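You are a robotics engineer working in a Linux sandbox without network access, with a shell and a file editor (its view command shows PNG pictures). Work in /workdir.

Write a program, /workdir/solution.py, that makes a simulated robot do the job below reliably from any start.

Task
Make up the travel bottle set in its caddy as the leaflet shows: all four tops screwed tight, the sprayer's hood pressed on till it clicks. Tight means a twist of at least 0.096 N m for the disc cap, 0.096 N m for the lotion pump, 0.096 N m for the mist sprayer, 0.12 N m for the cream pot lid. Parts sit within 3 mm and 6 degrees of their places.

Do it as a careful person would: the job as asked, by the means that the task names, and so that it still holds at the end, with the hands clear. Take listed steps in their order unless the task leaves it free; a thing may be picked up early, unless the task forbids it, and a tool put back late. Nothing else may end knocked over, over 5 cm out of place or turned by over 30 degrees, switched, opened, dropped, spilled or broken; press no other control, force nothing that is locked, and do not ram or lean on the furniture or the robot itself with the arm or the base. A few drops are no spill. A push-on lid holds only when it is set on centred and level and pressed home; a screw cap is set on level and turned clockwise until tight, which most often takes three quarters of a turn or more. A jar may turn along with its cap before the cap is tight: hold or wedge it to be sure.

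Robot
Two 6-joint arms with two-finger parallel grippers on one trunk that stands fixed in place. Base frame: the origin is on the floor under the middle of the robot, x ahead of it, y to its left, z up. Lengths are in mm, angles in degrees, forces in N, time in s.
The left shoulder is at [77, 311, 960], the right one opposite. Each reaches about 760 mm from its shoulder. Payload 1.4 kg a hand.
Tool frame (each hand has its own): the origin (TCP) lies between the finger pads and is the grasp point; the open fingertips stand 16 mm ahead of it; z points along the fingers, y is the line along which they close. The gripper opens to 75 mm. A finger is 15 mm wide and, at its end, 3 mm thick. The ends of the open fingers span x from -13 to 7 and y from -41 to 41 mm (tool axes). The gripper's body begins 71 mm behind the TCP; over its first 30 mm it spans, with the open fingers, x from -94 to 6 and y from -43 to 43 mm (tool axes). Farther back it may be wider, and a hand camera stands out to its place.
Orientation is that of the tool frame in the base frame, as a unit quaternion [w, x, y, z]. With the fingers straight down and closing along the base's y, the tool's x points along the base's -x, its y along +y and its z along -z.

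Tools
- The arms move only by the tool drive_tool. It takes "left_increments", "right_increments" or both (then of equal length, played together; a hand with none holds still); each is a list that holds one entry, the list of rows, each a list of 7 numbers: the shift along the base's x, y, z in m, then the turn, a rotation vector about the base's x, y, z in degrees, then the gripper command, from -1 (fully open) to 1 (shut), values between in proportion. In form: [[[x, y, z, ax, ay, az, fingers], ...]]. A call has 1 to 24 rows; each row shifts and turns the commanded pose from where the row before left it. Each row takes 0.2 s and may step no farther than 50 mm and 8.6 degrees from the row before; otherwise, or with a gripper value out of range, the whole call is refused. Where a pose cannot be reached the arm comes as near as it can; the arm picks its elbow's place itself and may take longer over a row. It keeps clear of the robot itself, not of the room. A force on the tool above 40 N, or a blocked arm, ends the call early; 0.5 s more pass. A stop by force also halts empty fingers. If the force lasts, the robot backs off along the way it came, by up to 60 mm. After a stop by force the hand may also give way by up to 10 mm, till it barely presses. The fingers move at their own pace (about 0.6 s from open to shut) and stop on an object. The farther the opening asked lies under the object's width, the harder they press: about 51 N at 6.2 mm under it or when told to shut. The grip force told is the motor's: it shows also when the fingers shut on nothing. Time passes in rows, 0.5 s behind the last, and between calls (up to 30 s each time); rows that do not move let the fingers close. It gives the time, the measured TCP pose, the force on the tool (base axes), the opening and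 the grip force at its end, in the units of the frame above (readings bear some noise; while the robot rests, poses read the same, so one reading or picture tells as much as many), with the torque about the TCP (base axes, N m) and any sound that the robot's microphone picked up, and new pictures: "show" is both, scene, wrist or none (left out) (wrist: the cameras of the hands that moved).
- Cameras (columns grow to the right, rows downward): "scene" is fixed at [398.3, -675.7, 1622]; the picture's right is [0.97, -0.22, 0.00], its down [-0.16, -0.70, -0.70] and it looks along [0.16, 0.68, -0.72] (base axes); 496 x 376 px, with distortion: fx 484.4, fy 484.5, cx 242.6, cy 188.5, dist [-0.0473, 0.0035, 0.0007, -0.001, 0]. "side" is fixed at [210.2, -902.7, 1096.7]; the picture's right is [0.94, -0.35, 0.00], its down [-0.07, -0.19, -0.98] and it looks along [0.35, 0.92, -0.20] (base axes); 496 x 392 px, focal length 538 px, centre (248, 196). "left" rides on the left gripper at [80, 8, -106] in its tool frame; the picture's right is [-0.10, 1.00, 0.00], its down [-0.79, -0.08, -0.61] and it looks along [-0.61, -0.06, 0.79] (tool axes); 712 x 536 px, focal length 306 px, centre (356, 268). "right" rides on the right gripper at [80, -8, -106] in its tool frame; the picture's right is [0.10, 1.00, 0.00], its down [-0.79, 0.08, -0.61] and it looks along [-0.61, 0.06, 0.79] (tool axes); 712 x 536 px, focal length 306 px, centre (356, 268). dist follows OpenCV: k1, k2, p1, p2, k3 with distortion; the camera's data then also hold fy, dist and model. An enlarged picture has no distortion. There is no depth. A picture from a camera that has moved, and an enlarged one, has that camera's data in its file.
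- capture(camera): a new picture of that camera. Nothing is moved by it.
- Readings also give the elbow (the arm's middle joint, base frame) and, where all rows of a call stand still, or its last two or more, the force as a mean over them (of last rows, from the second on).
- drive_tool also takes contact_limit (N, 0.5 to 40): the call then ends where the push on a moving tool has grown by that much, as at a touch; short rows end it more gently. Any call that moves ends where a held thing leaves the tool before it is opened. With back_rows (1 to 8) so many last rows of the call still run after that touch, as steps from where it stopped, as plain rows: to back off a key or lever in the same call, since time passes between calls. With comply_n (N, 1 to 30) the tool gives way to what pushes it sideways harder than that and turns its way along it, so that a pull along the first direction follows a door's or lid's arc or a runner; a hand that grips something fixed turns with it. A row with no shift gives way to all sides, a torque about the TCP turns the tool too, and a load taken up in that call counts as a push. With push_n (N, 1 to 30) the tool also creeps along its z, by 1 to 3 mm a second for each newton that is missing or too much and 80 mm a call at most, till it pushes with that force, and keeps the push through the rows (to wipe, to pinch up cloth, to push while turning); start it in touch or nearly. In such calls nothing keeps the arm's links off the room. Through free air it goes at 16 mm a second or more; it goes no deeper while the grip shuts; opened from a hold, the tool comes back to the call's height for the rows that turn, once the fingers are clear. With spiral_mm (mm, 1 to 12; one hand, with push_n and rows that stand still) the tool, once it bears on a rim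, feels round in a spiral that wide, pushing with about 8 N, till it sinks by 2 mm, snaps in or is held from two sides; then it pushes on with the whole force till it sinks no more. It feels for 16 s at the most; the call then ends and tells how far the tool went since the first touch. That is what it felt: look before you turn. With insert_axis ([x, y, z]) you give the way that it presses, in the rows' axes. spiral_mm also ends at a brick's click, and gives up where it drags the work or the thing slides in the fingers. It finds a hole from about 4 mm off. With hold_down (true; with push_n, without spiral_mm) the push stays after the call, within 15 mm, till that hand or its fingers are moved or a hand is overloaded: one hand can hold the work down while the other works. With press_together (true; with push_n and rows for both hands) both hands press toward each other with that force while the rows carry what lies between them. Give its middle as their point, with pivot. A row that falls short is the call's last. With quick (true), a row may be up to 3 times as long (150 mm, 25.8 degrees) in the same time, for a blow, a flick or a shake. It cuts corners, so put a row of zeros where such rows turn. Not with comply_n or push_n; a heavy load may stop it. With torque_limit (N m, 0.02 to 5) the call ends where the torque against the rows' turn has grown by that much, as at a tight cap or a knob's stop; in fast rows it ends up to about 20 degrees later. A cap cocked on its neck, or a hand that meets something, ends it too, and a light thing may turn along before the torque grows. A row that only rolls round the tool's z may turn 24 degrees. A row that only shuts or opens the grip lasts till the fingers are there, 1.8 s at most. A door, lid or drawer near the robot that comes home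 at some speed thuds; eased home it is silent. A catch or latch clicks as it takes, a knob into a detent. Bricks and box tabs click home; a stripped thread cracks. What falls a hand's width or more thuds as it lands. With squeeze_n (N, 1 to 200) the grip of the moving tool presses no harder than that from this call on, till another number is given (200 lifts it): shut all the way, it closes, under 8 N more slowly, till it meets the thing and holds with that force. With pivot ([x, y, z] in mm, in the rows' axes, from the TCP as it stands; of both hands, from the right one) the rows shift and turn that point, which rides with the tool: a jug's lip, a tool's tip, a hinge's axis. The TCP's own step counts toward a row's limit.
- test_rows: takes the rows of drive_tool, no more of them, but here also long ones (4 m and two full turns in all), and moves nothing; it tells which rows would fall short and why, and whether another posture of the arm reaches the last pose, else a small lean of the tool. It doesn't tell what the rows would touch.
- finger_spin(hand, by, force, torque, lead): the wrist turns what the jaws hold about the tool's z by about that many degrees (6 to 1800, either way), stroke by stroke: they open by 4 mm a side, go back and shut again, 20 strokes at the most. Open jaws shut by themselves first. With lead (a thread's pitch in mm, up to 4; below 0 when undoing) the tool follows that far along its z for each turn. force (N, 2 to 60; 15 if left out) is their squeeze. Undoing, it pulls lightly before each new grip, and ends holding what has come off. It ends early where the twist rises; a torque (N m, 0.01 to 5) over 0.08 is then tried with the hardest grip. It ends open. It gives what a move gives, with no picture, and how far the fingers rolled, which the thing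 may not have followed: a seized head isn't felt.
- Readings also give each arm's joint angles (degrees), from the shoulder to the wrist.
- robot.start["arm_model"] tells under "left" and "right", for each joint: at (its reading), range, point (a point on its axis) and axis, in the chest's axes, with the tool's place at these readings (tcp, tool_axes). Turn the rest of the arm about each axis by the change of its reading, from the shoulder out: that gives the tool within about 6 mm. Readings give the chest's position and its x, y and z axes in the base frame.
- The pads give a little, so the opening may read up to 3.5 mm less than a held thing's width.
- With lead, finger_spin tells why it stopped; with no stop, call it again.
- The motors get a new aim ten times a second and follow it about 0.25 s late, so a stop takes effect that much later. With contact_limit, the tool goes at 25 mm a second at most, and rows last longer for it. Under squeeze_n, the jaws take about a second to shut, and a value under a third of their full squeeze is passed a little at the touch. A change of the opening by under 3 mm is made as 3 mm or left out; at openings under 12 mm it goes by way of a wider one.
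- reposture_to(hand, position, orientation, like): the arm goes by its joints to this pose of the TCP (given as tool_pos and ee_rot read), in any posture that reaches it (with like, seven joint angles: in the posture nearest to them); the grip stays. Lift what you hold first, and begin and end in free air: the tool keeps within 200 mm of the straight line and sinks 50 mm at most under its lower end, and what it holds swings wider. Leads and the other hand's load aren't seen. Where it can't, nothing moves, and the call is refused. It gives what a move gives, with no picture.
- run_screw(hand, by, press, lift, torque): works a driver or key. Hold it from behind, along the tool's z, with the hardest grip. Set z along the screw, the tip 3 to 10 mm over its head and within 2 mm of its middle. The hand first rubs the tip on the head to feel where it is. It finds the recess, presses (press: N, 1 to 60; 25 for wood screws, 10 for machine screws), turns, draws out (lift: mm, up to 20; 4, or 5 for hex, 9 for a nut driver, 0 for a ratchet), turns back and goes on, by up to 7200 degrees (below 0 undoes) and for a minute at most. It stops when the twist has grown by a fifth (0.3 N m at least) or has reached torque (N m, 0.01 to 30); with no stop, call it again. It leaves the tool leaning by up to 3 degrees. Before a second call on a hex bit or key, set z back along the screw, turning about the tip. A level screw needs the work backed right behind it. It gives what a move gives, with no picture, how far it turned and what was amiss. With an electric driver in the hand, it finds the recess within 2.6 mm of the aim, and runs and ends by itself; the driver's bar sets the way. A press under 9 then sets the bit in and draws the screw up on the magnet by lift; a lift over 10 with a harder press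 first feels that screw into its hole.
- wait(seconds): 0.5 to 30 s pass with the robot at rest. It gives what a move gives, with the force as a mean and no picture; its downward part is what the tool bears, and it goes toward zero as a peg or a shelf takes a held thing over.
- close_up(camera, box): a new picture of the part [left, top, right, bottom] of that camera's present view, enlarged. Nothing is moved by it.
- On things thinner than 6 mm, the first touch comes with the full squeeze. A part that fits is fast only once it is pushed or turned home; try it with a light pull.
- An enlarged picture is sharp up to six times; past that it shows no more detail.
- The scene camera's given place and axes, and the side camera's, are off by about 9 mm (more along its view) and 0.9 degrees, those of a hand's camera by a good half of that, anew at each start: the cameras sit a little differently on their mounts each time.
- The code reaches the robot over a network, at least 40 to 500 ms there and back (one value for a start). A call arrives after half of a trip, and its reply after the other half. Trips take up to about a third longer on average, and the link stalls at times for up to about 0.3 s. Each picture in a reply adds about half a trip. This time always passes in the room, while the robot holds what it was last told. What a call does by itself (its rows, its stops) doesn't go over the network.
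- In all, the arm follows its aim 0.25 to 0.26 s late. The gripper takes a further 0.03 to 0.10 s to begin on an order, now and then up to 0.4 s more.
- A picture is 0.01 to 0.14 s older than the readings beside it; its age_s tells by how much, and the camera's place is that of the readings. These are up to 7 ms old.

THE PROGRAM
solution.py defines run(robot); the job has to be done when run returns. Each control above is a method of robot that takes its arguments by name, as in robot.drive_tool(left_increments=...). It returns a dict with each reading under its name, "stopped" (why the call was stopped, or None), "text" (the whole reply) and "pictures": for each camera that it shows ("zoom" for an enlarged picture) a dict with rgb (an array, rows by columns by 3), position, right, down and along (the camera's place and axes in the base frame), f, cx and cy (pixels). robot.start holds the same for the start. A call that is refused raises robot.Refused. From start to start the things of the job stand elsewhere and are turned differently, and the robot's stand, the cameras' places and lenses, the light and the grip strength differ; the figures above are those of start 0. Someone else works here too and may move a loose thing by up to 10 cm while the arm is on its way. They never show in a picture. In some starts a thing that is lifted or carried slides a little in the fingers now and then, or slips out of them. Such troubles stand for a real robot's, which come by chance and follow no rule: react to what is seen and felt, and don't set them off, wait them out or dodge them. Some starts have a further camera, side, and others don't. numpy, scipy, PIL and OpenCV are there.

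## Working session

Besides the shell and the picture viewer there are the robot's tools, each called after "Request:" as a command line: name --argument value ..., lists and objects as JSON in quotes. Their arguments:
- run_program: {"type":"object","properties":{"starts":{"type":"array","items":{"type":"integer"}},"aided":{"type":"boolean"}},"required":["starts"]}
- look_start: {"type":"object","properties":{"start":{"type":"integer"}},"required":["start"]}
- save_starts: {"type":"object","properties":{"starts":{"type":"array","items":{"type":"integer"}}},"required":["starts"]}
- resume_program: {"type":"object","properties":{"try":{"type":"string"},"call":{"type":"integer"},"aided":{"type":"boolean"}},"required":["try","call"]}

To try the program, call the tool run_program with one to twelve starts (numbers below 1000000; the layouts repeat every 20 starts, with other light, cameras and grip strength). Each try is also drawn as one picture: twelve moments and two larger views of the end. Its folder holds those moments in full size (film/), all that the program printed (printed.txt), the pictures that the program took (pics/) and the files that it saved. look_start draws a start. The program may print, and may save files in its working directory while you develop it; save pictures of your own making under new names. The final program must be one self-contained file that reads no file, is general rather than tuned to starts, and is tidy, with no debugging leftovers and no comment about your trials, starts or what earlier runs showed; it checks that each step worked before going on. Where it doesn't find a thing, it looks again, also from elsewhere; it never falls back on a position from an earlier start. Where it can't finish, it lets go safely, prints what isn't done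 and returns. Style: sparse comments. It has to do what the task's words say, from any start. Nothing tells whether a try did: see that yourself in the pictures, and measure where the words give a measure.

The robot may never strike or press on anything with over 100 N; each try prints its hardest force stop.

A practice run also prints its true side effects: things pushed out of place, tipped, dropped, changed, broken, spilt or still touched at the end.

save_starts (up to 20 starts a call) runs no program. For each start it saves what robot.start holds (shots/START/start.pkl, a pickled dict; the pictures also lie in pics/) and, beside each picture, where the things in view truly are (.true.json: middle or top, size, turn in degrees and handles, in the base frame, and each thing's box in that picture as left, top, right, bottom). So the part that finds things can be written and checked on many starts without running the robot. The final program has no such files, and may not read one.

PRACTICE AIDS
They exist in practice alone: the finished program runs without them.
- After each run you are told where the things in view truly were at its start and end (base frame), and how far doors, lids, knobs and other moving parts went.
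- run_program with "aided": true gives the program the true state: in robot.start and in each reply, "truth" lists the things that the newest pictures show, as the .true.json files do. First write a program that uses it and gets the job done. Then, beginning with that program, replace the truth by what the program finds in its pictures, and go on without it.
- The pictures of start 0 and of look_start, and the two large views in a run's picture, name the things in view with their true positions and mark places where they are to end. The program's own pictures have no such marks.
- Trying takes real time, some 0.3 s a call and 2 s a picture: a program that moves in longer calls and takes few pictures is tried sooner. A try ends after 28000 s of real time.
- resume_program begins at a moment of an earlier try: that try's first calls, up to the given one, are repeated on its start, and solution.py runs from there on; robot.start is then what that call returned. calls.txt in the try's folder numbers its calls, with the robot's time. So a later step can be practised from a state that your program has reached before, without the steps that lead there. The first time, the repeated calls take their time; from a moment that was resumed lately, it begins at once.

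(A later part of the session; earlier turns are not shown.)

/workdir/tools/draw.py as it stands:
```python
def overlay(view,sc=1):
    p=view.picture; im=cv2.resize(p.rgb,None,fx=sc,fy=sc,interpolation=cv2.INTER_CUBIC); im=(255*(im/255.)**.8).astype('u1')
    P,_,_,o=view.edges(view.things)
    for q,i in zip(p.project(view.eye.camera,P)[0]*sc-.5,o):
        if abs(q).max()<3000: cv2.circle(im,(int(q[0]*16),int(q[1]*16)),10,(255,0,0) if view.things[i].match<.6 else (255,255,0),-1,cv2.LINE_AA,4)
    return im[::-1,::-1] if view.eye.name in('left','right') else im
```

```bash
cd /workdir; cat src/g_*.py
```

```text
# ---------------------------------------------------------------- taking, carrying and setting down

class Grip(NamedTuple):
    height: float  # of the pads' corner, over the thing's origin
    past: float  # how far that corner reaches past the thing's axis
    width: float
    opening: float
    squeeze: float


GRIPS = {'green': Grip(42, 8, 34, 58, 30), 'orange': Grip(42, 8, 34, 58, 30), 'blue': Grip(42, 8, 34, 58, 30),
         'pot': Grip(27, 8, 42, 62, 30), 'disc': Grip(4, 2, 25.5, 46, 20), 'lid': Grip(4, 2, 42, 58, 20),
         'pump': Grip(4, 0, 26, 53, 20), 'sprayer': Grip(4, 2, 26, 46, 20), 'hood': Grip(9, 2, 26, 46, 12)}
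TILTS = (50, 56, 44, 62, 38, 70, 30, 76, 20, 53, 47)
HEADINGS = np.arange(-112, 113, 4)
LANDED = 2.8  # mm over its place, up to which a thing counts as down
FLEX = 0.55  # mm by which the readings sink for each N that the hand bears


def downward(force):
    return np.array([0, 0, -force, 0, 0, 0.0])


class Spot(NamedTuple):
    """A place on a base. A thing has to come straight down to it by its depth, at a multiple of its step in yaw.

    With a drop, the thing is let go that high over the place, and may lean as it is let go.
    """
    base: Thing
    offset: np.ndarray
    depth: float
    step: float = 4
    drop: float = 0
    lean: float = 0

    def pose(self, yaw, height=0.0):
        return self.base.T @ upright(self.offset + height * UP, yaw)

    def distance(self, arm):
        return norm(self.pose(0)[:3, 3] - arm.shoulder)

    def hand(self, thing, local, yaw, height):
        """The pose of a hand that holds the thing, like this, over the place."""
        T = self.pose(yaw, height)
        return (T @ thing.shape.tipped(self.lean * local[1, :3]) if self.lean else T) @ inv(local)


class Handler(Mover):

    def watch(self, arm, *things, least=0.45):
        """Looks, and makes sure that the things are where they are taken to be."""
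        view = self.look(arm, *things)
        for thing in things:
            if thing.support > 60 and thing.match < 0.65:
                shown, share = view.share(thing)
                if share * (shown > 0.2) < (0.35 if thing.match < least else -0.6):
                    say('      share', thing.name, '%.2f %.2f match %.2f' % (shown, share, thing.match))
                    raise Trouble(f'the {thing.name} is not where it was')
        if view.match() < FAIR_MATCH:
            raise Trouble(f'the {arm.name} camera does not show what was expected')
        return view

    @staticmethod
    def squared(thing, heading):
        """The nearest heading from which the pads meet the thing's sides flat."""
        if 45 < lean_of(thing.T) < 135:
            return heading + wrap(np.degrees(np.arctan2(*thing.T[1::-1, 2])) - heading, 180)
        return heading + wrap(heading_of(thing.T) - heading, 90) * (thing.period == 90)

    def hold_pose(self, thing, heading, tilt):
        """Where a hand grips the thing. It takes a fallen one by the middle, so that it can tilt either way."""
        grip, heading = GRIPS[thing.name], self.squared(thing, heading)
        if lean_of(thing.T) < 45:
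            return grip_pose(thing.place, heading, tilt, grip.height, grip.past)
        return pose(apply(thing.T, thing.shape.middle), hand_turn(heading, tilt)) @ pose((0, 0, grip.width / 2 - 23))

    @staticmethod
    def nozzle_gap(thing, T):
        """By how much the fingers miss the pump's nozzle as they close; 4 mm are plenty."""
        if thing.name != 'pump':
            return 4
        fingers = np.vstack([solid.skin(2)[0] for solid in hand_solids(26)[:4:2]])
        return min(4, thing.shape.solids[-1].distance(apply(inv(thing.T) @ T, fingers)).min())

    def pick(self, arm, thing, tilt, spot):
        """The best heading from which to take the thing to the spot at this tilt: (ease, heading)."""
        headings = wrap(yaw_of(thing.T), 90) + np.array([-90, 0, 90]) if thing.period == 90 else HEADINGS[::2]
        best, opening = (-1.0, 0), GRIPS[thing.name].opening
        stops = [thing.T, shifted(thing.T, (thing.depth + 12) * UP)]
        if spot.step == 360:
            headings, stops = HEADINGS, stops + [spot.pose(0), spot.pose(0, spot.depth + 12)]
        poses = [self.hold_pose(thing, heading, tilt) for heading in headings]
        eases = [self.ease(arm, [stop @ inv(thing.T) @ T for stop in stops], opening) for T in poses]
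        for ease, heading, T in sorted(zip(eases, headings, poses), key=lambda r: abs(r[1]) / 100 - r[0]):
            if ease > best[0] + 1 and self.nozzle_gap(thing, T) > 3:
                best = max(best, (min(ease, self.access(arm, T, opening)[0]), heading), key=first)
        return best

    def landing(self, arm, thing, local, spot):
        """The best yaw for the thing, held like this, at the spot: (ease, yaw). Tops get room to turn clockwise."""
        opening, best, was = GRIPS[thing.name].opening, (-1.0, 0), (thing.local, thing.parent)
        thing.parent = None
        for yaw in np.arange(0, 360, spot.step):
            T = spot.hand(thing, local, yaw, spot.drop)
            thing.local = T @ local
            if abs(heading_of(T)) < 115:
                ease = self.ease(arm, [T, shifted(T, (max(spot.depth - spot.drop, 0) + 12) * UP)], opening)
                bonus = 0.01 * heading_of(T) if spot.base in self.things[3:] else -0.01 * abs(heading_of(T))
                if abs(spot.lean) > 45:  # lying with its top toward the robot, it is easiest to stand up
                    bonus = 3 + 3 * thing.T[:3, 2] @ inward(arm, T)
                if ease >= 0 and min(ease, 8) + bonus > best[0]:
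                    ease = min(ease, self.access(arm, T, opening)[0])
                    if ease >= 0:
                        best = max(best, (max(0, min(ease, 8) + bonus), yaw), key=first)
        thing.local, thing.parent = was
        return best

    def plan(self, thing, spot):
        """The arm, heading and tilt with which the thing can be taken to the spot, or None."""
        best = (-9, None)
        for tilt, arm in product(TILTS, self.arms):
            cost = abs(tilt - TILTS[0]) / 8
            ease, heading = self.pick(arm, thing, tilt, spot) if 8 - cost > best[0] else (-1, 0)
            if ease >= 0:
                ease = min(ease, self.landing(arm, thing, inv(self.hold_pose(thing, heading, tilt)) @ thing.T, spot)[0])
            if ease >= 0:
                best = max(best, (min(ease, 8) - cost, (arm, heading, tilt)), key=first)
        return best[1]

    def free_spots(self, thing):
        """Spots on the front of the board with nothing near, the most open first."""
        others = np.vstack([apply(inv(self.board.T) @ t.T, t.shape.spots) for t in self.things[1:]
                            if t.known and thing not in t.line()])
        places = grid(range(-110, 1, 25), range(-200, 201, 25), (0,))
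        room = np.array([np.linalg.norm(others[:, :2] - place[:2], axis=1).min() for place in places])
        merit = np.minimum(room, 75) - 0.1 * np.linalg.norm(places - (-70, 25, 0), axis=1)
        return [Spot(self.board, places[k], 0, 15) for k in np.argsort(-merit) if room[k] > 45]

    def relay(self, thing, spot):
        """A free spot from which the thing can be taken to the spot, and the plan for getting it there."""
        for stop in self.free_spots(thing)[:14] if thing.name not in TUBED else ():
            was = thing.local, thing.parent
            thing.local, thing.parent = stop.pose(0), None
            onward = self.plan(thing, spot)
            thing.local, thing.parent = was
            plan = onward and self.plan(thing, stop)
            if plan:
                return stop, plan
        raise Trouble(f'no way to bring the {thing.name} to its place')

    def approach(self, arm, thing, heading, tilt):
        """Brings the open fingers round the thing, looking at it on the way."""
        opening = GRIPS[thing.name].opening

        def stand():
            ease, T = self.access(arm, self.hold_pose(thing, heading, tilt), opening)
            if ease < -3:
                raise Trouble(f'no room to grip the {thing.name}')
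            return T
        self.make_way(arm)
        arm.fingers(opening)
        above = self.raised(arm, stand(), thing.shape.corners[:, 2].max() + 10)
        self.travel(arm, above, straight=False)
        self.watch(arm, *thing.line()[::-1], least=0.45 if thing.parent else 0.6)
        if norm(gap(stand(), arm.T)) > 12:
            self.travel(arm, stand())
            self.watch(arm, thing)
        arm.glide(between(arm.T, self.hold_pose(thing, heading, tilt), 10, 3))
        self.watch(arm, thing)

    def close_on(self, arm, thing, heading, tilt, squeeze):
        """Shuts the fingers on the thing, anew if the hand has strayed meanwhile."""
        for tolerance in (4, 4, 5, 6):
            goal = self.hold_pose(thing, heading, tilt)
            arm.settle(goal)
            arm.fingers(0, squeeze)
            if not self.grips(arm, thing):
                raise Trouble(f'the fingers did not close on the {thing.name}')
            say('      closed', thing.name, arm.opening, gap(arm.T, goal))
            if arm.T[2, 3] > goal[2, 3] + 3:
                arm.follow([goal])  # the thing may have come up with the hand
                say('      lowered', gap(arm.T, goal))
            if norm(gap(arm.T, goal)[:3]) < tolerance:
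                return
            self.open(arm, thing)
            self.watch(arm, thing)
        raise Trouble(f'the hand does not get to the {thing.name}')

    @staticmethod
    def grips(arm, thing):
        return -4 < arm.opening - GRIPS[thing.name].width < 0.7

    @staticmethod
    def open(arm, thing):
        arm.relax()
        arm.fingers(GRIPS[thing.name].opening)
        arm.held = None

    def take(self, thing, arm, heading, tilt):
        """Grips the thing and lifts it free. The pads centre it and square it up."""
        self.approach(arm, thing, heading, tilt)
        self.close_on(arm, thing, heading, tilt, GRIPS[thing.name].squeeze)
        if thing.parent is self.block:
            self.holes[thing] = Spot(self.block, thing.local[:3, 3], TUBE)
        local = inv(arm.T) @ thing.T
        axis = unit(local[:3, 2] * (1, 0, 1))
        level = np.c_[np.cross((0, 1, 0), axis), (0, 1, 0), axis]
        yaw = yaw_of(level.T @ local[:3, :3])
        yaw -= wrap(yaw, 90) * (thing.period == 90)
        thing.seat(arm, pose(local[:3, 3] * (1, 0, 1), level @ rot(UP * yaw)), GRIPPED)
        arm.held = thing
        arm.glide(between(arm.T, shifted(arm.T, (thing.depth + 12) * UP), 8))

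    def check_hold(self, arm, *things, least=2.5, bumped=False):
        """Looks at the things and at what the hand holds. Gives whether that has slid in the fingers.

        A picture hardly tells a lean from a shift along the view, so a lean is believed more
        readily where the thing has also sunk in the fingers or has met something.
        """
        thing = arm.held
        if not self.grips(arm, thing):
            raise Trouble(f'the {thing.name} has slipped out of the fingers')
        view = self.watch(arm, *things)
        if thing.match > 0.8 and norm(thing.stray(thing.shape.middle)) < min(least, 2):
            return False
        to_beat = max(thing.match - 0.08 if thing.match > 0.8 else thing.match + 0.08, 0.6)
        held, best = view.state(), (to_beat, thing.rest)
        for slack, turn in ((SHIFTED, 0), (SLIPPED, 0), (SLIPPED, 18), (SLIPPED, -18)):
            if not turn or best[0] < 0.8:
                thing.slack, thing.local = slack, turn_about(np.zeros(3), (0, turn, 0)) @ thing.rest
                view.snap(thing, 1.3)
                view.fit(arm.T, ())
                bonus = 0 if slack is SHIFTED else 0.02 if bumped or thing.stray()[2] < -1.5 else -0.15
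                say('      hold', thing.name, slack[4], turn, 'match %.2f -> %.2f' % (held[1][self.things.index(thing)][1], thing.match), bonus, thing.stray(thing.shape.middle))
                if thing.support > 40:
                    best = max(best, (thing.match + bonus, thing.local), key=first)
                view.restore(held)
        thing.slack, thing.local = GRIPPED, best[1]
        if norm(thing.stray(thing.shape.middle)) < least:
            view.restore(held)
            return False
        say('SLID' if least else '      taken', thing.name, thing.stray(thing.shape.middle))
        thing.seat(arm, thing.local, GRIPPED)
        return True

    def sink(self, arm, goal, lowest=-9):
        """Lowers the hand through goal(height) till it bears some 3 N, and eases off. Gives the height reached."""
        def height():
            return arm.T[2, 3] - goal(0)[2, 3]
        aim, push = height(), 0
        while push < 3 and height() > lowest:
            before = height()
            if push or before - aim > 4:
                aim, push = before, max(push + 1.5, 2)
            else:
                aim -= 4
            if arm.follow([goal(aim)], [downward(push)]):
                return height()
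            say('      sink %.1f aim %.1f' % (height(), aim), gap(arm.T, goal(height())), push)
            if push and before - height() > 2.5:
                aim, push = height(), 0
        reached = height() + FLEX * push
        arm.relax()
        return reached

    def deliver(self, arm, spot):
        """Lowers the held thing onto the spot. Gives False where it cannot get there as it is held."""
        thing = arm.held
        bases = [t for t in spot.base.line()[::-1] if t is not self.board]
        aims = [0, 0, 2, -2, 3.5, -3.5]  # a camera is least sure along its view, so later tries differ along it

        def goal(height):
            T = spot.hand(thing, thing.local, yaw, height)
            return shifted(T, aims[0] * ahead(T))

        def stays_at(height):
            if norm(gap(goal(height), arm.T)) > 15:
                self.travel(arm, goal(height))
            else:
                arm.settle(goal(height), tries=2)
            return not self.check_hold(arm, *bases, bumped=attempt > 0)

        def lower():
            """Gives the height at which the thing has stuck, or about 0."""
            if thing.name in TUBED:
                arm.follow(between(arm.T, goal(spot.depth - 18), 4))
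                if arm.T[2, 3] > goal(spot.depth - 9)[2, 3]:
                    return spot.depth
                arm.glide(between(arm.T, goal(max(spot.drop, 22)), 6))
                if not spot.drop and self.check_hold(arm, *bases, least=5):
                    return 22
                arm.settle(goal(max(spot.drop, 18)))
            if not spot.drop:
                return self.sink(arm, goal)
            arm.settle(goal(spot.drop))
            return 0
        for attempt in range(10):
            ease, yaw = self.landing(arm, thing, thing.local, spot)
            if ease < 0:
                return False
            top = max(spot.depth, spot.drop)
            if stays_at(top + 12) and stays_at(top + 5):
                arm.settle(goal(top + 3))
                height = lower()
                say('   landed', thing.name, '%.1f' % height, aims[0])
                if not self.grips(arm, thing):
                    raise Trouble(f'the {thing.name} has slipped out of the fingers')
                if LANDED < height < 10:  # a top that has caught its thread would lift its flask
                    self.check_hold(arm, *bases, least=1.5, bumped=True)
                    height = min(height, thing.place[2] - spot.pose(0)[2, 3])
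                    say('   seen %.1f' % height)
                if height <= LANDED:
                    return True
                arm.glide(between(arm.T, shifted(arm.T, (spot.depth + 10 - height) * UP), 8))
                aims.append(aims.pop(0))
        raise Trouble(f'the {thing.name} does not go down into its place')

    def withdraw(self, arm):
        arm.glide(between(arm.T, self.access(arm, arm.T, arm.opening)[1], 10))

    def ways_down(self, arm, thing, *stops):
        """Where and how the arm may let the thing go, the best first: standing, leaning, or on its side.

        Near its shoulder the arm can tilt the hand the farthest.
        """
        if thing.name in TUBED:
            return [self.holes[thing]._replace(step=step, drop=drop)
                    for drop in (0, 8, 18, 30) for step in (thing.period, 4) if step]
        near = sorted(self.free_spots(thing), key=lambda spot: spot.distance(arm))[:4]
        spots, leans = [*stops, *near], (0, 7, -7) if thing.shape.middle[2] > 30 else (0, 7, -7, 14, -14, 21, -21)
        ways = [*product(leans, spots), *product((90, -90, 104, -104, 118, -118), near)]
        return spots + [spot._replace(drop=4, lean=lean) for lean, spot in ways]

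    def set_down(self, arm, *stops):
        """Puts the held thing on the board, or in its hole in the block, to be gripped anew."""
        thing = arm.held
        ways = self.ways_down(arm, thing, *stops, *self.free_spots(thing)[:14])
        spot = next((spot for spot in ways if self.deliver(arm, spot)), None)
        if spot is None:
            raise Trouble(f'no place to set the {thing.name} down')
        say('DOWN', thing.name, arm.name, spot.offset, spot.lean, spot.drop, 'heading %.0f tilt %.0f' % (heading_of(arm.T), -np.degrees(np.arcsin(arm.T[2, 0]))))
        self.open(arm, thing)
        if thing.name in TUBED:
            thing.put(upright(spot.pose(0)[:3, 3], yaw_of(thing.T)), self.block, STANDING, TUBE)
        else:
            turn = unit(np.cross(thing.T[:3, 2], UP)) * wrap(lean_of(thing.T), 90)
            thing.put(thing.shape.lowered(turn_about(thing.place, turn) @ thing.T, self.board.place[2]))
        self.withdraw(arm)
        self.dropped |= spot.lean != 0
        if self.dropped:
            thing.lose()
            self.survey()
        else:
            self.watch(arm, thing)

    def righting(self, arm, thing):
        """The grip with which the arm can best put a fallen thing down, and what that lacks of standing it up."""
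        headings, grips = {round(self.squared(thing, heading)) for heading in HEADINGS[::7]}, []
        for heading, tilt in product(headings, range(-40, 57, 6)):
            T = self.hold_pose(thing, heading, tilt)
            if self.access(arm, T, GRIPS[thing.name].opening)[0] > 1:
                grips.append((inv(T) @ thing.T, (arm, heading, tilt)))
        for spot in self.ways_down(arm, thing) if grips else ():
            ease, grip = max(((self.landing(arm, thing, local, spot)[0], grip) for local, grip in grips), key=first)
            if ease > 2:
                return abs(spot.lean) + spot.distance(arm) / 10, grip
        return np.inf, None

    def stand_up(self, thing):
        """Stands a thing that has fallen over on its foot again, by a quarter turn at a time."""
        for _ in range(5):
            if thing.parent or lean_of(thing.T) < 45:
                return
            _, grip = min((self.righting(arm, thing) for arm in self.arms), key=first)
            if not grip:
                break
            say('RIGHTING', thing.name, '%.0f' % lean_of(thing.T), grip[0].name, grip[1:])
            self.take(thing, *grip)
            self.check_hold(grip[0], least=0)
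            self.set_down(grip[0])
        raise Trouble(f'the {thing.name} has fallen over and could not be stood up')

    def bring(self, thing, spot):
        """Takes the thing, unless a hand has it, and lowers it onto the spot. Gives the arm, which still holds it."""
        for _ in range(6):
            self.stand_up(thing)
            arm, stop = thing.parent, spot
            if arm not in self.arms:
                plan = self.plan(thing, spot)
                if not plan:
                    stop, plan = self.relay(thing, spot)
                arm = plan[0]
                say('PLAN', thing.name, arm.name, plan[1:], stop.base.name, stop.offset)
                self.take(thing, *plan)
                self.check_hold(arm, least=0)
            self.make_way(arm)
            if stop is spot and self.deliver(arm, spot):
                thing.depth = spot.depth
                return arm
            self.set_down(arm, *[stop] * (stop is not spot))
        raise Trouble(f'the {thing.name} could not be brought to its place')

    def retreat(self, arm):
        """Gets the hand, with what it still holds, up and out from among the things."""
        if arm.held and not self.grips(arm, arm.held):
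            say('DROPPED', arm.held.name)
            arm.held.lose()
            arm.held, self.dropped = None, True
        arm.relax()
        if arm.held:
            lifts = [shifted(arm.T, lift * UP) for lift in range(0, 81, 10)]
            arm.glide(between(arm.T, next((T for T in lifts if self.clearance(arm, T) > 8), lifts[-1]), 8))
        elif self.clearance(arm, arm.T) < 15:
            if arm.grip == 0 and arm.opening > 5:
                arm.fingers(arm.opening + 18)
            self.withdraw(arm)
        self.travel(arm, self.raised(arm, arm.T, 130), straight=False)
```

```bash
cd /workdir; cat tools/final.sh tools/build.sh; cat tools/topple.py; cat tools/fall.py; cat tools/dev.py; ls runs | sed 's/_start.*//' | uniq -c | tail -8; df -h /workdir | tail -1
```

```text
#!/bin/bash
# final build: src without the dev calls -> solution.py
cd /workdir; cat src/[a-h]_*.py | grep -vE '^\s*(say|save_state)\(' > solution.py; python tools/lint.py solution.py
#!/bin/bash
# usage: build.sh [extra files...]  -> solution.py
cd /workdir; cat src/[a-h]_*.py "$@" > solution.py; python -c "import ast;ast.parse(open('solution.py').read())"
RNG = np.random.default_rng(int.from_bytes(os.urandom(4), 'little'))
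CHEAT = True
def true_of(S, t):
    for c in ('scene', 'left', 'right'):
        tr = S.robot.capture(camera=c).get('truth') or []; tr = tr['things'] if isinstance(tr, dict) else tr
        for d in tr:
            if d['name'] == TRUE[t.name]: return d
_search = Scene.search
def search(S, views, t):
    ok = _search(S, views, t)
    if S.dropped and t.name in GRIPS:
        d = true_of(S, t)
        say('FOUND', t.name, ok and 'lean %.0f dir %.0f' % (lean_of(t.T), np.degrees(np.arctan2(*t.T[1::-1, 2]))), 'true', d and (d['tilt'], d['yaw'], d['centre']), ok and d and (apply(pose((575,25,748))@inv(S.board.T)@t.T, t.shape.middle) - d['centre']).round(1))
        if CHEAT and ok and d and abs(lean_of(t.T) - d['tilt']) > 150:
            t.move(t.T @ t.shape.tipped((0, 180, 0))); say('CHEAT')
    return ok
Scene.search = search
def topple(S, t):
    tilt = RNG.choice([20, 30, 50, 50, 50]); spots = S.free_spots(t)
    for tl, arm in product((tilt, 30, 38, 50), RNG.permutation(S.arms)):
        e, h = S.pick(arm, t, tl, spots[0])
        if e > 1: break
    else: return say('no pick')
    S.take(t, arm, h, tl); S.check_hold(arm, least=0)
    for k in range(3000):
        s = spots[RNG.integers(len(spots))]._replace(lean=RNG.choice([-1, 1]) * RNG.uniform(55 - k / 100, 80))
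        T = s.hand(t, t.local, RNG.uniform(0, 360), RNG.uniform(5, 25))
        if s.offset[0] > -100 and abs(heading_of(T)) < 100 and S.ease(arm, [T, shifted(T, 25 * UP)], 60) > 2: break
    else: return S.set_down(arm)
    say('TOPPLE', t.name, arm.name, tl, s.offset, '%.0f' % s.lean)
    S.travel(arm, shifted(T, 15 * UP), False); S.watch(arm); arm.settle(T); S.open(arm, t); t.lose(); S.dropped = True
    arm.glide(between(arm.T, shifted(arm.T, 25 * UP))); S.survey()
def invert(S, t):
    W = Handler.ways_down
    def ways(S, arm, t, *stops):
        near = sorted(S.free_spots(t), key=lambda s: s.distance(arm))[:4]
        return [s._replace(drop=4, lean=l) for l in (180, 170, -170, 160, -160) for s in near]
    Handler.ways_down = ways
    try:
        _, grip = min((S.righting(arm, t) for arm in S.arms), key=first)
        if grip: say('INVERT', t.name); S.take(t, *grip); S.check_hold(grip[0], least=0); S.set_down(grip[0])
    finally: Handler.ways_down = W
def trials(robot):
    S = Job(robot); S.calibrate(); S.survey(); t0 = time.time(); res = []
    names = list(RNG.permutation(['hood', 'disc', 'lid', 'pot', RNG.choice(['green', 'orange', 'blue'])])) + ['hood', RNG.choice(['green', 'orange', 'blue']), 'disc']
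    for name in names:
        t = S.named[name]; say('TRIAL', name); state = 'topple'
        if time.time() - t0 > 2400: break
        for k in range(3):
            try:
                for arm in S.arms: S.retreat(arm)
                if k: S.survey()
                if t.parent: S.set_down(t.parent)
                if state == 'topple':
                    state = 'right'
                    if lean_of(t.T) < 45: topple(S, t)
                    if 45 < lean_of(t.T) < 135 and name in ('hood', 'disc', 'lid', 'pot') and RNG.random() < 0.4: invert(S, t)
                    was = round(lean_of(t.T))
                S.stand_up(t); d = true_of(S, t); res.append('%s %s->%s' % (name, was, d and d['tilt'])); break
            except Trouble as e: say('TROUBLE', name, e); was = '?'
        else:
            res.append(name + ' FAILED')
            if not all(t.known for t in S.things): break
    S.stand_down(); print('; '.join(res))
run = guarded(trials)
"""replay surveys and search the loose things anew, in any rest: fall.py names RUN[:k] ..."""
import sys; sys.path.insert(0,'/workdir/tools')
from lk import *
import rep
def surveys(run):
    views,tr,last=[],{},None
    for S,arm,named,truth,d,reset in looks(run,lambda d:d['named']==[] and not d['arms'][d['arm']]['held']):
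        if last is not None and d['n']-last>7: views,tr=[],{}
        last=d['n']
        if views and len(views)%3==0 and views[-1].eye.name==arm.name: views,tr=[],{}
        try: views.append(S.look(arm).freeze())
        except AssertionError: views=[]; continue
        tr.update(truth)
        if len(views)==6: yield S,views,tr,d['n']; views,tr=[],{}
def trial(S,views,tr,t,tag):
    out=[]; rep.say=lambda *a:out.append(a)
    was=(t.local,t.parent,t.slack,t.rest,t.depth); t.lose(); S.dropped=True; t0=time.time()
    ok=S.search(views,t); rep.say=lambda *a:None
    d=tr[t.name]
    if ok:
        e=apply(world(S,t),t.shape.middle)-d['centre']
        print('OK ' if abs(lean_of(t.T)-d['tilt'])<20 and norm(e)<6 else 'BAD',tag,t.name,'true',d['tilt'],d['yaw'],e.round(1),out[0][2],*out[-1][1:5],'%.0fs'%(time.time()-t0),flush=True)
    else: print('NOT',tag,t.name,d,out,flush=True)
    t.local,t.parent,t.slack,t.rest,t.depth=was
if __name__=='__main__':
  names=sys.argv[1].split(',')
  for a in sys.argv[2:]:
    run,*ks=a.split(':')
    for k,(S,views,tr,n) in enumerate(surveys(run)):
        if ks and k>max(map(int,ks)): break
        if ks and str(k) not in ks: continue
        for t in S.things[3:]:
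            if t.name in tr and t.name not in TUBED and t.parent is None and (t.name in names or 'lost' in names and not t.known or 'fallen' in names and tr[t.name]['tilt']>20): trial(S,views,tr,t,'%s:%d'%(run,k))


# ================================================================ dev hooks
import pickle, time, os, traceback, sys
np.set_printoptions(precision=2, suppress=True, linewidth=220)
exec(open('/workdir/tools/draw.py').read())
LOG = open('log.txt', 'w')
def say(*a): print(*a, file=LOG, flush=True)
_print = print
def print(*a, **k):
    _print(*a, **k)
    if 'file' not in k: _print('PRINT', *a, file=LOG, flush=True)
Job.done=property(lambda S:{t.name for t in S.things if t.done},lambda S,v:[setattr(t,'done',t.name in v) for t in S.things])
class Spy:
    def __init__(s, robot):
        s.r, s.start, s.Refused, s.n, s.t = robot, robot.start, robot.Refused, 0, 0; s.truth = None
        s.f = open('calls.pkl', 'wb'); s.keep('start', {}, robot.start)
    def keep(s, name, k, r):
        r = dict(r); r['pictures'] = {c: {a: b for a, b in p.items() if a != 'rgb'} for c, p in (r.get('pictures') or {}).items()}
        pickle.dump((name, k, r), s.f); s.f.flush()
    def __getattr__(s, name):
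        def call(**k):
            r = getattr(s.r, name)(**k); s.n += 1; s.keep(name, k, r); s.t = r.get('time', s.t); s.truth = r.get('truth')
            extra = {a: b for a, b in r.items() if a not in s.start and a not in ('truth','stops so far','taken') and 'mean force' not in a and 'joints allow' not in a and b}
            if r.get('stopped') or (extra and name not in('capture','close_up')): say('  #%d' % s.n, name, 'stopped:', r.get('stopped'), extra)
            return r
        return call
TRUE=dict(green='green refill bottle',orange='orange refill bottle',blue='blue refill bottle',pot='pink cream pot',disc='disc cap',pump='lotion pump',sprayer='mist sprayer',hood='sprayer hood',lid='cream pot lid',caddy='bottle caddy')
_look = Scene.look
def look(self, eye, *things, **k):
    pickle.dump(dict(snapshot(self),arm=eye.name,named=[t.name for t in things]),LOOKS); LOOKS.flush()
    T0, before = eye.T, {t: t.T for t in self.things if t.known}; t0 = time.time()
    v = _look(self, eye, *things, **k); n = self.robot.n
    say('#%d t=%.0f look %s innov' % (n, self.robot.t, eye.name), gap(eye.T, T0), 'all %.2f' % v.match(), ' '.join('%s:%.2f/%d%s' % (t.name, t.match, t.support, gap(t.T, before[t]).round(1) if t in things or t.parent is eye else '') for t in v.things if t.support and (t in things or t.match < .6 or t.parent is eye or t is self.board)), '%.1fs' % (time.time() - t0))
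    tr=getattr(self.robot,'truth',None) or []; tr=tr['things'] if isinstance(tr,dict) else tr
    for t in v.things:
        for d in tr:
            if d['name']==TRUE.get(t.name) and (t in things or t.parent is eye):
                B=pose((575,25,748))@inv(self.board.T)@t.T; mid=t.shape.middle*(t.name not in('pump','sprayer'))+(t.name in('pump','sprayer'))*np.array([0,0,-12.])
                say('      %s est-true'%t.name,(apply(B,mid)-d['centre']).round(1),'lean %.1f/%s'%(lean_of(B),d.get('tilt')),'yaw %.0f/%s'%(yaw_of(B),d.get('yaw')),d.get('foot_top_z'))
    os.makedirs('ov', exist_ok=True)
    cv2.imwrite('ov/%03d.jpg' % n, overlay(v)[:, :, ::-1], [1, 85])
    return v
Scene.look = look
LOOKS=open('looks.pkl','wb')
def snapshot(S):
    return dict(n=S.robot.n, things={t.name: (t.local, t.parent and t.parent.name, t.slack, t.rest, t.depth) for t in S.things},
        arms={a.name: {k: (v if k != 'held' else v and v.name) for k, v in vars(a).items() if k not in ('robot', 'reply')} for a in S.arms},
        done=S.done, holes={t.name: h.offset for t, h in S.holes.items()})
def save_state(S, tag):
    pickle.dump(snapshot(S), open('state_%s.pkl' % tag, 'wb'))
    say('STATE', tag, 'call', S.robot.n)
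def load_state(S, path):
    d = pickle.load(open(path, 'rb')); nodes = {**S.named, 'left': S.left, 'right': S.right, None: None}
    for k, (l, p, sl, r, dp) in d['things'].items(): t = S.named[k]; t.local, t.parent, t.slack, t.rest, t.depth = l, nodes[p], sl, r, dp
    for a in S.arms: vars(a).update(d['arms'][a.name]); a.held = nodes[a.held]
    S.done = d['done']; S.holes = {S.named[k]: Spot(S.block, o, TUBE) for k, o in d['holes'].items()}
def guarded(f):
    def run(robot):
        try: f(Spy(robot))
        except Exception: say(traceback.format_exc()); print(traceback.format_exc()[-200:])
    return run
def resume(robot,cls,run,tag,base=None):
    g={}; src=open('/workdir/tools/rep.py').read(); exec('import glob,pickle,os,cv2\n'+src[src.index('def calls'):],g)
    S=cls(g['Replay']('/workdir/runs/'+(base or run))); load_state(S,'/workdir/runs/%s/state_%s.pkl'%(run,tag)); S.robot=robot
    for a in S.arms: a.robot=robot
    robot.n=pickle.load(open('/workdir/runs/%s/state_%s.pkl'%(run,tag),'rb'))['n']
    return S
     10 026
     10 027
     10 028
      1 029
      8 030
     10 031
     10 032
      8 033
/dev/vda        252G   12G   70G  15% /
```

```bash
cd /workdir; cat /tmp/src_v11/[a-h]_*.py | grep -vE '^\s*(say|save_state)\(' > solution.py; python tools/lint.py solution.py; wc -l solution.py; cp solution.py /tmp/sol_v11.py
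```

```text
unused local review total
1977 lines 93174 bytes
1976 solution.py
```

Request:
run_program --starts '[300,301,302,303,304,305,306,307,308,309]'

```text
start 300: the program ran to its end; ended at 1737 s after 988 calls; force stops 0; side effects: none; picture: runs/034_start300/film.png
truly, at the start (base frame, mm): green refill bottle middle [500.0, 235.0, 792.0], turned -90.0 degrees; orange refill bottle middle [500.0, 160.0, 792.0], turned -90.0 degrees; blue refill bottle middle [500.0, 85.0, 792.0], turned -90.0 degrees; pink cream pot middle [500.0, 5.0, 773.0], turned -90.0 degrees; disc cap middle [490.0, -75.0, 760.0], turned -90.0 degrees; lotion pump middle [656.0, -110.0, 803.0], turned -90.0 degrees; mist sprayer middle [660.0, -185.0, 802.0], turned -90.0 degrees; sprayer hood middle [555.0, -185.0, 761.0], turned 180.0 degrees; cream pot lid middle [480.0, -160.0, 756.0], turned -90.0 degrees; grey work board middle [575.0, 25.0, 777.0], turned -90.0 degrees; bottle caddy middle [655.0, 110.0, 765.0], turned -90.0 degrees
truly, at the end (base frame, mm): green refill bottle middle [653.0, 210.0, 798.0], turned -91.0 degrees; orange refill bottle middle [652.0, 146.0, 798.0], turned -94.0 degrees; blue refill bottle middle [649.0, 82.0, 798.0], turned -92.0 degrees; pink cream pot middle [648.0, 16.0, 779.0], turned -94.0 degrees; disc cap middle [653.0, 210.0, 843.0], turned -52.0 degrees; lotion pump middle [648.0, 146.0, 820.0], turned -93.0 degrees; mist sprayer middle [649.0, 82.0, 819.0], turned -57.0 degrees; sprayer hood middle [649.0, 82.0, 861.0], turned -114.0 degrees; cream pot lid middle [648.0, 16.0, 803.0], turned -44.0 degrees; hair towel middle [576.0, 576.0, 763.0], its own corners [[556.0, 567.0, 745.0],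 [682.0, 479.0, 748.0], [667.0, 660.0, 745.0], [465.0, 712.0, 745.0]], 33% lying open; bottle caddy middle [651.0, 114.0, 765.0], turned -92.0 degrees
The set is made up.

start 301: the program ran to its end; ended at 1951 s after 982 calls; force stops 0; side effects: none; picture: runs/034_start301/film.png
truly, at the start (base frame, mm): green refill bottle middle [500.0, 235.0, 792.0], turned -90.0 degrees; orange refill bottle middle [500.0, 160.0, 792.0], turned -90.0 degrees; blue refill bottle middle [500.0, 85.0, 792.0], turned -90.0 degrees; pink cream pot middle [500.0, 5.0, 773.0], turned -90.0 degrees; disc cap middle [490.0, -75.0, 760.0], turned -90.0 degrees; lotion pump middle [656.0, -110.0, 803.0], turned -90.0 degrees; mist sprayer middle [660.0, -185.0, 802.0], turned -90.0 degrees; sprayer hood middle [555.0, -185.0, 761.0], turned 180.0 degrees; cream pot lid middle [480.0, -160.0, 756.0], turned -90.0 degrees; grey work board middle [575.0, 25.0, 777.0], turned -90.0 degrees; bottle caddy middle [655.0, 110.0, 765.0], turned -90.0 degrees
truly, at the end (base frame, mm): green refill bottle middle [657.0, 210.0, 798.0], turned -92.0 degrees; orange refill bottle middle [656.0, 146.0, 798.0], turned -94.0 degrees; blue refill bottle middle [654.0, 82.0, 798.0], turned -92.0 degrees; pink cream pot middle [652.0, 16.0, 779.0], turned -94.0 degrees; disc cap middle [657.0, 210.0, 843.0], turned -51.0 degrees; lotion pump middle [652.0, 146.0, 820.0], turned -89.0 degrees; mist sprayer middle [654.0, 82.0, 819.0], turned -43.0 degrees; sprayer hood middle [654.0, 82.0, 861.0], turned -120.0 degrees; cream pot lid middle [652.0, 16.0, 803.0], turned -90.0 degrees; hair towel middle [576.0, 576.0, 763.0], its own corners [[556.0, 567.0, 745.0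], [682.0, 479.0, 748.0], [667.0, 660.0, 745.0], [465.0, 712.0, 745.0]], 33% lying open; bottle caddy middle [655.0, 114.0, 765.0], turned -92.0 degrees
The set is made up.

start 302: the program ran to its end; ended at 1765 s after 1002 calls; force stops 0; side effects: none; picture: runs/034_start302/film.png
truly, at the start (base frame, mm): green refill bottle middle [500.0, 235.0, 792.0], turned -90.0 degrees; orange refill bottle middle [500.0, 160.0, 792.0], turned -90.0 degrees; blue refill bottle middle [500.0, 85.0, 792.0], turned -90.0 degrees; pink cream pot middle [500.0, 5.0, 773.0], turned -90.0 degrees; disc cap middle [490.0, -75.0, 760.0], turned -90.0 degrees; lotion pump middle [656.0, -110.0, 803.0], turned -90.0 degrees; mist sprayer middle [660.0, -185.0, 802.0], turned -90.0 degrees; sprayer hood middle [555.0, -185.0, 761.0], turned 180.0 degrees; cream pot lid middle [480.0, -160.0, 756.0], turned -90.0 degrees; grey work board middle [575.0, 25.0, 777.0], turned -90.0 degrees; bottle caddy middle [655.0, 110.0, 765.0], turned -90.0 degrees
truly, at the end (base frame, mm): green refill bottle middle [653.0, 209.0, 798.0], turned -93.0 degrees; orange refill bottle middle [652.0, 145.0, 798.0], turned -94.0 degrees; blue refill bottle middle [650.0, 81.0, 798.0], turned -92.0 degrees; pink cream pot middle [648.0, 15.0, 779.0], turned -94.0 degrees; disc cap middle [653.0, 209.0, 843.0], turned -52.0 degrees; lotion pump middle [648.0, 145.0, 820.0], turned -93.0 degrees; mist sprayer middle [650.0, 81.0, 819.0], turned -45.0 degrees; sprayer hood middle [650.0, 81.0, 861.0], turned -120.0 degrees; cream pot lid middle [648.0, 15.0, 803.0], turned -42.0 degrees; hair towel middle [576.0, 576.0, 763.0], its own corners [[556.0, 567.0,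 745.0], [682.0, 479.0, 748.0], [667.0, 660.0, 745.0], [465.0, 712.0, 745.0]], 33% lying open; bottle caddy middle [651.0, 113.0, 765.0], turned -92.0 degrees
The set is made up.

start 303: the program ran to its end; ended at 1739 s after 1052 calls; force stops 0; side effects: none; picture: runs/034_start303/film.png
truly, at the start (base frame, mm): green refill bottle middle [500.0, 235.0, 792.0], turned -90.0 degrees; orange refill bottle middle [500.0, 160.0, 792.0], turned -90.0 degrees; blue refill bottle middle [500.0, 85.0, 792.0], turned -90.0 degrees; pink cream pot middle [500.0, 5.0, 773.0], turned -90.0 degrees; disc cap middle [490.0, -75.0, 760.0], turned -90.0 degrees; lotion pump middle [656.0, -110.0, 803.0], turned -90.0 degrees; mist sprayer middle [660.0, -185.0, 802.0], turned -90.0 degrees; sprayer hood middle [555.0, -185.0, 761.0], turned 180.0 degrees; cream pot lid middle [480.0, -160.0, 756.0], turned -90.0 degrees; hair towel middle [576.0, 576.0, 763.0], its own corners [[556.0, 567.0, 745.0], [682.0, 479.0, 748.0], [667.0, 660.0, 745.0], [465.0, 712.0, 745.0]], 33% lying open
truly, at the end (base frame, mm): green refill bottle middle [661.0, 208.0, 798.0], turned -92.0 degrees; orange refill bottle middle [658.0, 143.0, 798.0], turned -94.0 degrees; blue refill bottle middle [656.0, 79.0, 798.0], turned -92.0 degrees; pink cream pot middle [654.0, 13.0, 779.0], turned -94.0 degrees; disc cap middle [661.0, 208.0, 843.0], turned -56.0 degrees; lotion pump middle [655.0, 143.0, 820.0], turned -94.0 degrees; mist sprayer middle [656.0, 79.0, 819.0], turned -36.0 degrees; sprayer hood middle [656.0, 79.0, 861.0], turned -173.0 degrees; cream pot lid middle [654.0, 13.0, 803.0], turned -93.0 degrees; hair towel middle [576.0, 576.0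, 763.0], its own corners [[556.0, 567.0, 745.0], [682.0, 479.0, 748.0], [667.0, 660.0, 745.0], [465.0, 712.0, 745.0]], 33% lying open
The set is made up.

start 304: the program ran to its end; ended at 17 s after 9 calls; force stops 0; side effects: none; picture: runs/034_start304/film.png
truly, at the start (base frame, mm): green refill bottle middle [500.0, 235.0, 792.0], turned -90.0 degrees; orange refill bottle middle [500.0, 160.0, 792.0], turned -90.0 degrees; blue refill bottle middle [500.0, 85.0, 792.0], turned -90.0 degrees; pink cream pot middle [500.0, 5.0, 773.0], turned -90.0 degrees; disc cap middle [490.0, -75.0, 760.0], turned -90.0 degrees; lotion pump middle [656.0, -110.0, 803.0], turned -90.0 degrees; mist sprayer middle [660.0, -185.0, 802.0], turned -90.0 degrees; sprayer hood middle [555.0, -185.0, 761.0], turned 180.0 degrees; cream pot lid middle [480.0, -160.0, 756.0], turned -90.0 degrees; grey work board middle [575.0, 25.0, 777.0], turned -90.0 degrees; bottle caddy middle [655.0, 110.0, 765.0], turned -90.0 degrees
truly, at the end (base frame, mm): green refill bottle middle [500.0, 235.0, 792.0], turned -90.0 degrees; orange refill bottle middle [500.0, 160.0, 792.0], turned -90.0 degrees; blue refill bottle middle [500.0, 85.0, 792.0], turned -90.0 degrees; pink cream pot middle [500.0, 5.0, 773.0], turned -90.0 degrees; disc cap middle [490.0, -75.0, 760.0], turned -90.0 degrees; lotion pump middle [656.0, -110.0, 803.0], turned -90.0 degrees; mist sprayer middle [660.0, -185.0, 802.0], turned -90.0 degrees; sprayer hood middle [555.0, -185.0, 761.0], turned 180.0 degrees; cream pot lid middle [480.0, -160.0, 756.0], turned -90.0 degrees; bottle caddy middle [655.0, 110.0, 765.0], turned -90.0 degrees; hair towel middle [576.0,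 576.0, 763.0], its own corners [[556.0, 567.0, 745.0], [682.0, 479.0, 748.0], [667.0, 660.0, 745.0], [465.0, 712.0, 745.0]], 33% lying open
Stopped: the left hand's fingers were not seen.
Not done: green, orange, blue, pot, disc, pump, sprayer, hood, lid.

start 305: the program ran to its end; ended at 2107 s after 1037 calls; force stops 0; side effects: none; picture: runs/034_start305/film.png
truly, at the start (base frame, mm): green refill bottle middle [500.0, 235.0, 792.0], turned -90.0 degrees; orange refill bottle middle [500.0, 160.0, 792.0], turned -90.0 degrees; blue refill bottle middle [500.0, 85.0, 792.0], turned -90.0 degrees; pink cream pot middle [500.0, 5.0, 773.0], turned -90.0 degrees; disc cap middle [490.0, -75.0, 760.0], turned -90.0 degrees; lotion pump middle [656.0, -110.0, 803.0], turned -90.0 degrees; mist sprayer middle [660.0, -185.0, 802.0], turned -90.0 degrees; sprayer hood middle [555.0, -185.0, 761.0], turned 180.0 degrees; cream pot lid middle [480.0, -160.0, 756.0], turned -90.0 degrees; grey work board middle [575.0, 25.0, 777.0], turned -90.0 degrees; bottle caddy middle [655.0, 110.0, 765.0], turned -90.0 degrees
truly, at the end (base frame, mm): green refill bottle middle [657.0, 208.0, 798.0], turned -92.0 degrees; orange refill bottle middle [655.0, 144.0, 798.0], turned -94.0 degrees; blue refill bottle middle [654.0, 80.0, 798.0], turned -92.0 degrees; pink cream pot middle [651.0, 14.0, 779.0], turned -94.0 degrees; disc cap middle [657.0, 208.0, 843.0], turned -52.0 degrees; lotion pump middle [651.0, 144.0, 820.0], turned -93.0 degrees; mist sprayer middle [654.0, 80.0, 819.0], turned -32.0 degrees; sprayer hood middle [654.0, 80.0, 861.0], turned -174.0 degrees; cream pot lid middle [651.0, 14.0, 803.0], turned -89.0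 degrees; hair towel middle [576.0, 576.0, 763.0], its own corners [[556.0, 567.0, 745.0], [682.0, 479.0, 748.0], [667.0, 660.0, 745.0], [465.0, 712.0, 745.0]], 33% lying open; bottle caddy middle [654.0, 112.0, 765.0], turned -92.0 degrees
The set is made up.

start 306: the program ran to its end; ended at 1796 s after 1081 calls; force stops 0; side effects: none; picture: runs/034_start306/film.png
truly, at the start (base frame, mm): green refill bottle middle [500.0, 235.0, 792.0], turned -90.0 degrees; orange refill bottle middle [500.0, 160.0, 792.0], turned -90.0 degrees; blue refill bottle middle [500.0, 85.0, 792.0], turned -90.0 degrees; pink cream pot middle [500.0, 5.0, 773.0], turned -90.0 degrees; disc cap middle [490.0, -75.0, 760.0], turned -90.0 degrees; lotion pump middle [656.0, -110.0, 803.0], turned -90.0 degrees; mist sprayer middle [660.0, -185.0, 802.0], turned -90.0 degrees; sprayer hood middle [555.0, -185.0, 761.0], turned 180.0 degrees; cream pot lid middle [480.0, -160.0, 756.0], turned -90.0 degrees; hair towel middle [576.0, 576.0, 763.0], its own corners [[556.0, 567.0, 745.0], [682.0, 479.0, 748.0], [667.0, 660.0, 745.0], [465.0, 712.0, 745.0]], 33% lying open
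truly, at the end (base frame, mm): green refill bottle middle [658.0, 211.0, 798.0], turned -93.0 degrees; orange refill bottle middle [656.0, 147.0, 798.0], turned -93.0 degrees; blue refill bottle middle [655.0, 82.0, 798.0], turned -91.0 degrees; pink cream pot middle [653.0, 17.0, 779.0], turned -93.0 degrees; disc cap middle [658.0, 211.0, 843.0], turned -50.0 degrees; lotion pump middle [653.0, 147.0, 820.0], turned -92.0 degrees; mist sprayer middle [655.0, 82.0, 819.0], turned -50.0 degrees; sprayer hood middle [655.0, 82.0, 861.0], turned -128.0 degrees; cream pot lid middle [653.0, 17.0, 803.0], turned -31.0 degrees; hair towel middle [576.0, 576.0, 763.0], its own corners [[556.0, 567.0, 745.0], [682.0, 479.0, 748.0], [667.0, 660.0, 745.0], [465.0, 712.0, 745.0]], 33% lying open; bottle caddy middle [656.0, 115.0, 765.0], turned -91.0 degrees
The set is made up.

start 307: the program ran to its end; ended at 1726 s after 1046 calls; force stops 0; side effects: none; picture: runs/034_start307/film.png
truly, at the start (base frame, mm): green refill bottle middle [500.0, 235.0, 792.0], turned -90.0 degrees; orange refill bottle middle [500.0, 160.0, 792.0], turned -90.0 degrees; blue refill bottle middle [500.0, 85.0, 792.0], turned -90.0 degrees; pink cream pot middle [500.0, 5.0, 773.0], turned -90.0 degrees; disc cap middle [490.0, -75.0, 760.0], turned -90.0 degrees; lotion pump middle [656.0, -110.0, 803.0], turned -90.0 degrees; mist sprayer middle [660.0, -185.0, 802.0], turned -90.0 degrees; sprayer hood middle [555.0, -185.0, 761.0], turned 180.0 degrees; cream pot lid middle [480.0, -160.0, 756.0], turned -90.0 degrees; grey work board middle [575.0, 25.0, 777.0], turned -90.0 degrees; bottle caddy middle [655.0, 110.0, 765.0], turned -90.0 degrees
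truly, at the end (base frame, mm): green refill bottle middle [657.0, 208.0, 798.0], turned -92.0 degrees; orange refill bottle middle [654.0, 145.0, 798.0], turned -94.0 degrees; blue refill bottle middle [653.0, 81.0, 798.0], turned -92.0 degrees; pink cream pot middle [650.0, 15.0, 779.0], turned -94.0 degrees; disc cap middle [657.0, 208.0, 843.0], turned -64.0 degrees; lotion pump middle [651.0, 145.0, 820.0], turned -93.0 degrees; mist sprayer middle [653.0, 81.0, 819.0], turned -34.0 degrees; sprayer hood middle [653.0, 81.0, 861.0], turned -122.0 degrees; cream pot lid middle [650.0, 15.0, 803.0], turned -50.0 degrees; hair towel middle [576.0, 576.0, 763.0], its own corners [[556.0, 567.0, 745.0], [682.0, 479.0, 748.0], [667.0, 660.0, 745.0], [465.0, 712.0, 745.0]], 33% lying open
The set is made up.

start 308: the program ran to its end; ended at 1762 s after 1020 calls; force stops 0; side effects: none; picture: runs/034_start308/film.png
truly, at the start (base frame, mm): green refill bottle middle [500.0, 235.0, 792.0], turned -90.0 degrees; orange refill bottle middle [500.0, 160.0, 792.0], turned -90.0 degrees; blue refill bottle middle [500.0, 85.0, 792.0], turned -90.0 degrees; pink cream pot middle [500.0, 5.0, 773.0], turned -90.0 degrees; disc cap middle [490.0, -75.0, 760.0], turned -90.0 degrees; lotion pump middle [656.0, -110.0, 803.0], turned -90.0 degrees; mist sprayer middle [660.0, -185.0, 802.0], turned -90.0 degrees; sprayer hood middle [555.0, -185.0, 761.0], turned 180.0 degrees; cream pot lid middle [480.0, -160.0, 756.0], turned -90.0 degrees; grey work board middle [575.0, 25.0, 777.0], turned -90.0 degrees; hair towel middle [576.0, 576.0, 763.0], its own corners [[556.0, 567.0, 745.0], [682.0, 479.0, 748.0], [667.0, 660.0, 745.0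], [465.0, 712.0, 745.0]], 33% lying open
truly, at the end (base frame, mm): green refill bottle middle [654.0, 208.0, 798.0], turned -92.0 degrees; orange refill bottle middle [654.0, 144.0, 798.0], turned -92.0 degrees; blue refill bottle middle [655.0, 80.0, 798.0], turned -90.0 degrees; pink cream pot middle [655.0, 14.0, 779.0], turned -92.0 degrees; disc cap middle [654.0, 208.0, 843.0], turned -56.0 degrees; lotion pump middle [651.0, 144.0, 820.0], turned -91.0 degrees; mist sprayer middle [655.0, 80.0, 819.0], turned -57.0 degrees; sprayer hood middle [655.0, 80.0, 861.0], turned -151.0 degrees; cream pot lid middle [655.0, 14.0, 803.0], turned -58.0 degrees; hair towel middle [576.0, 576.0, 763.0], its own corners [[556.0, 567.0, 745.0], [682.0, 479.0, 748.0], [667.0, 660.0, 745.0], [465.0, 712.0, 745.0]], 33% lying open; bottle caddy middle [654.0, 112.0, 765.0], turned -90.0 degrees
The set is made up.

start 309: the program ran to its end; ended at 1731 s after 1031 calls; force stops 0; side effects: none; picture: runs/034_start309/film.png
truly, at the start (base frame, mm): green refill bottle middle [500.0, 235.0, 792.0], turned -90.0 degrees; orange refill bottle middle [500.0, 160.0, 792.0], turned -90.0 degrees; blue refill bottle middle [500.0, 85.0, 792.0], turned -90.0 degrees; pink cream pot middle [500.0, 5.0, 773.0], turned -90.0 degrees; disc cap middle [490.0, -75.0, 760.0], turned -90.0 degrees; lotion pump middle [656.0, -110.0, 803.0], turned -90.0 degrees; mist sprayer middle [660.0, -185.0, 802.0], turned -90.0 degrees; sprayer hood middle [555.0, -185.0, 761.0], turned 180.0 degrees; cream pot lid middle [480.0, -160.0, 756.0], turned -90.0 degrees; hair towel middle [576.0, 576.0, 763.0], its own corners [[556.0, 567.0, 745.0], [682.0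, 479.0, 748.0], [667.0, 660.0, 745.0], [465.0, 712.0, 745.0]], 33% lying open
truly, at the end (base frame, mm): green refill bottle middle [659.0, 208.0, 798.0], turned -91.0 degrees; orange refill bottle middle [657.0, 144.0, 798.0], turned -94.0 degrees; blue refill bottle middle [656.0, 79.0, 798.0], turned -92.0 degrees; pink cream pot middle [653.0, 14.0, 779.0], turned -94.0 degrees; disc cap middle [659.0, 208.0, 843.0], turned -55.0 degrees; lotion pump middle [654.0, 144.0, 820.0], turned -93.0 degrees; mist sprayer middle [656.0, 79.0, 819.0], turned -37.0 degrees; sprayer hood middle [656.0, 79.0, 861.0], turned -125.0 degrees; cream pot lid middle [653.0, 14.0, 803.0], turned -95.0 degrees; hair towel middle [576.0, 576.0, 763.0], its own corners [[556.0, 567.0, 745.0], [682.0, 479.0, 748.0], [667.0, 660.0, 745.0], [465.0, 712.0, 745.0]], 33% lying open; bottle caddy middle [656.0, 112.0, 765.0], turned -92.0 degrees
The set is made up.
```

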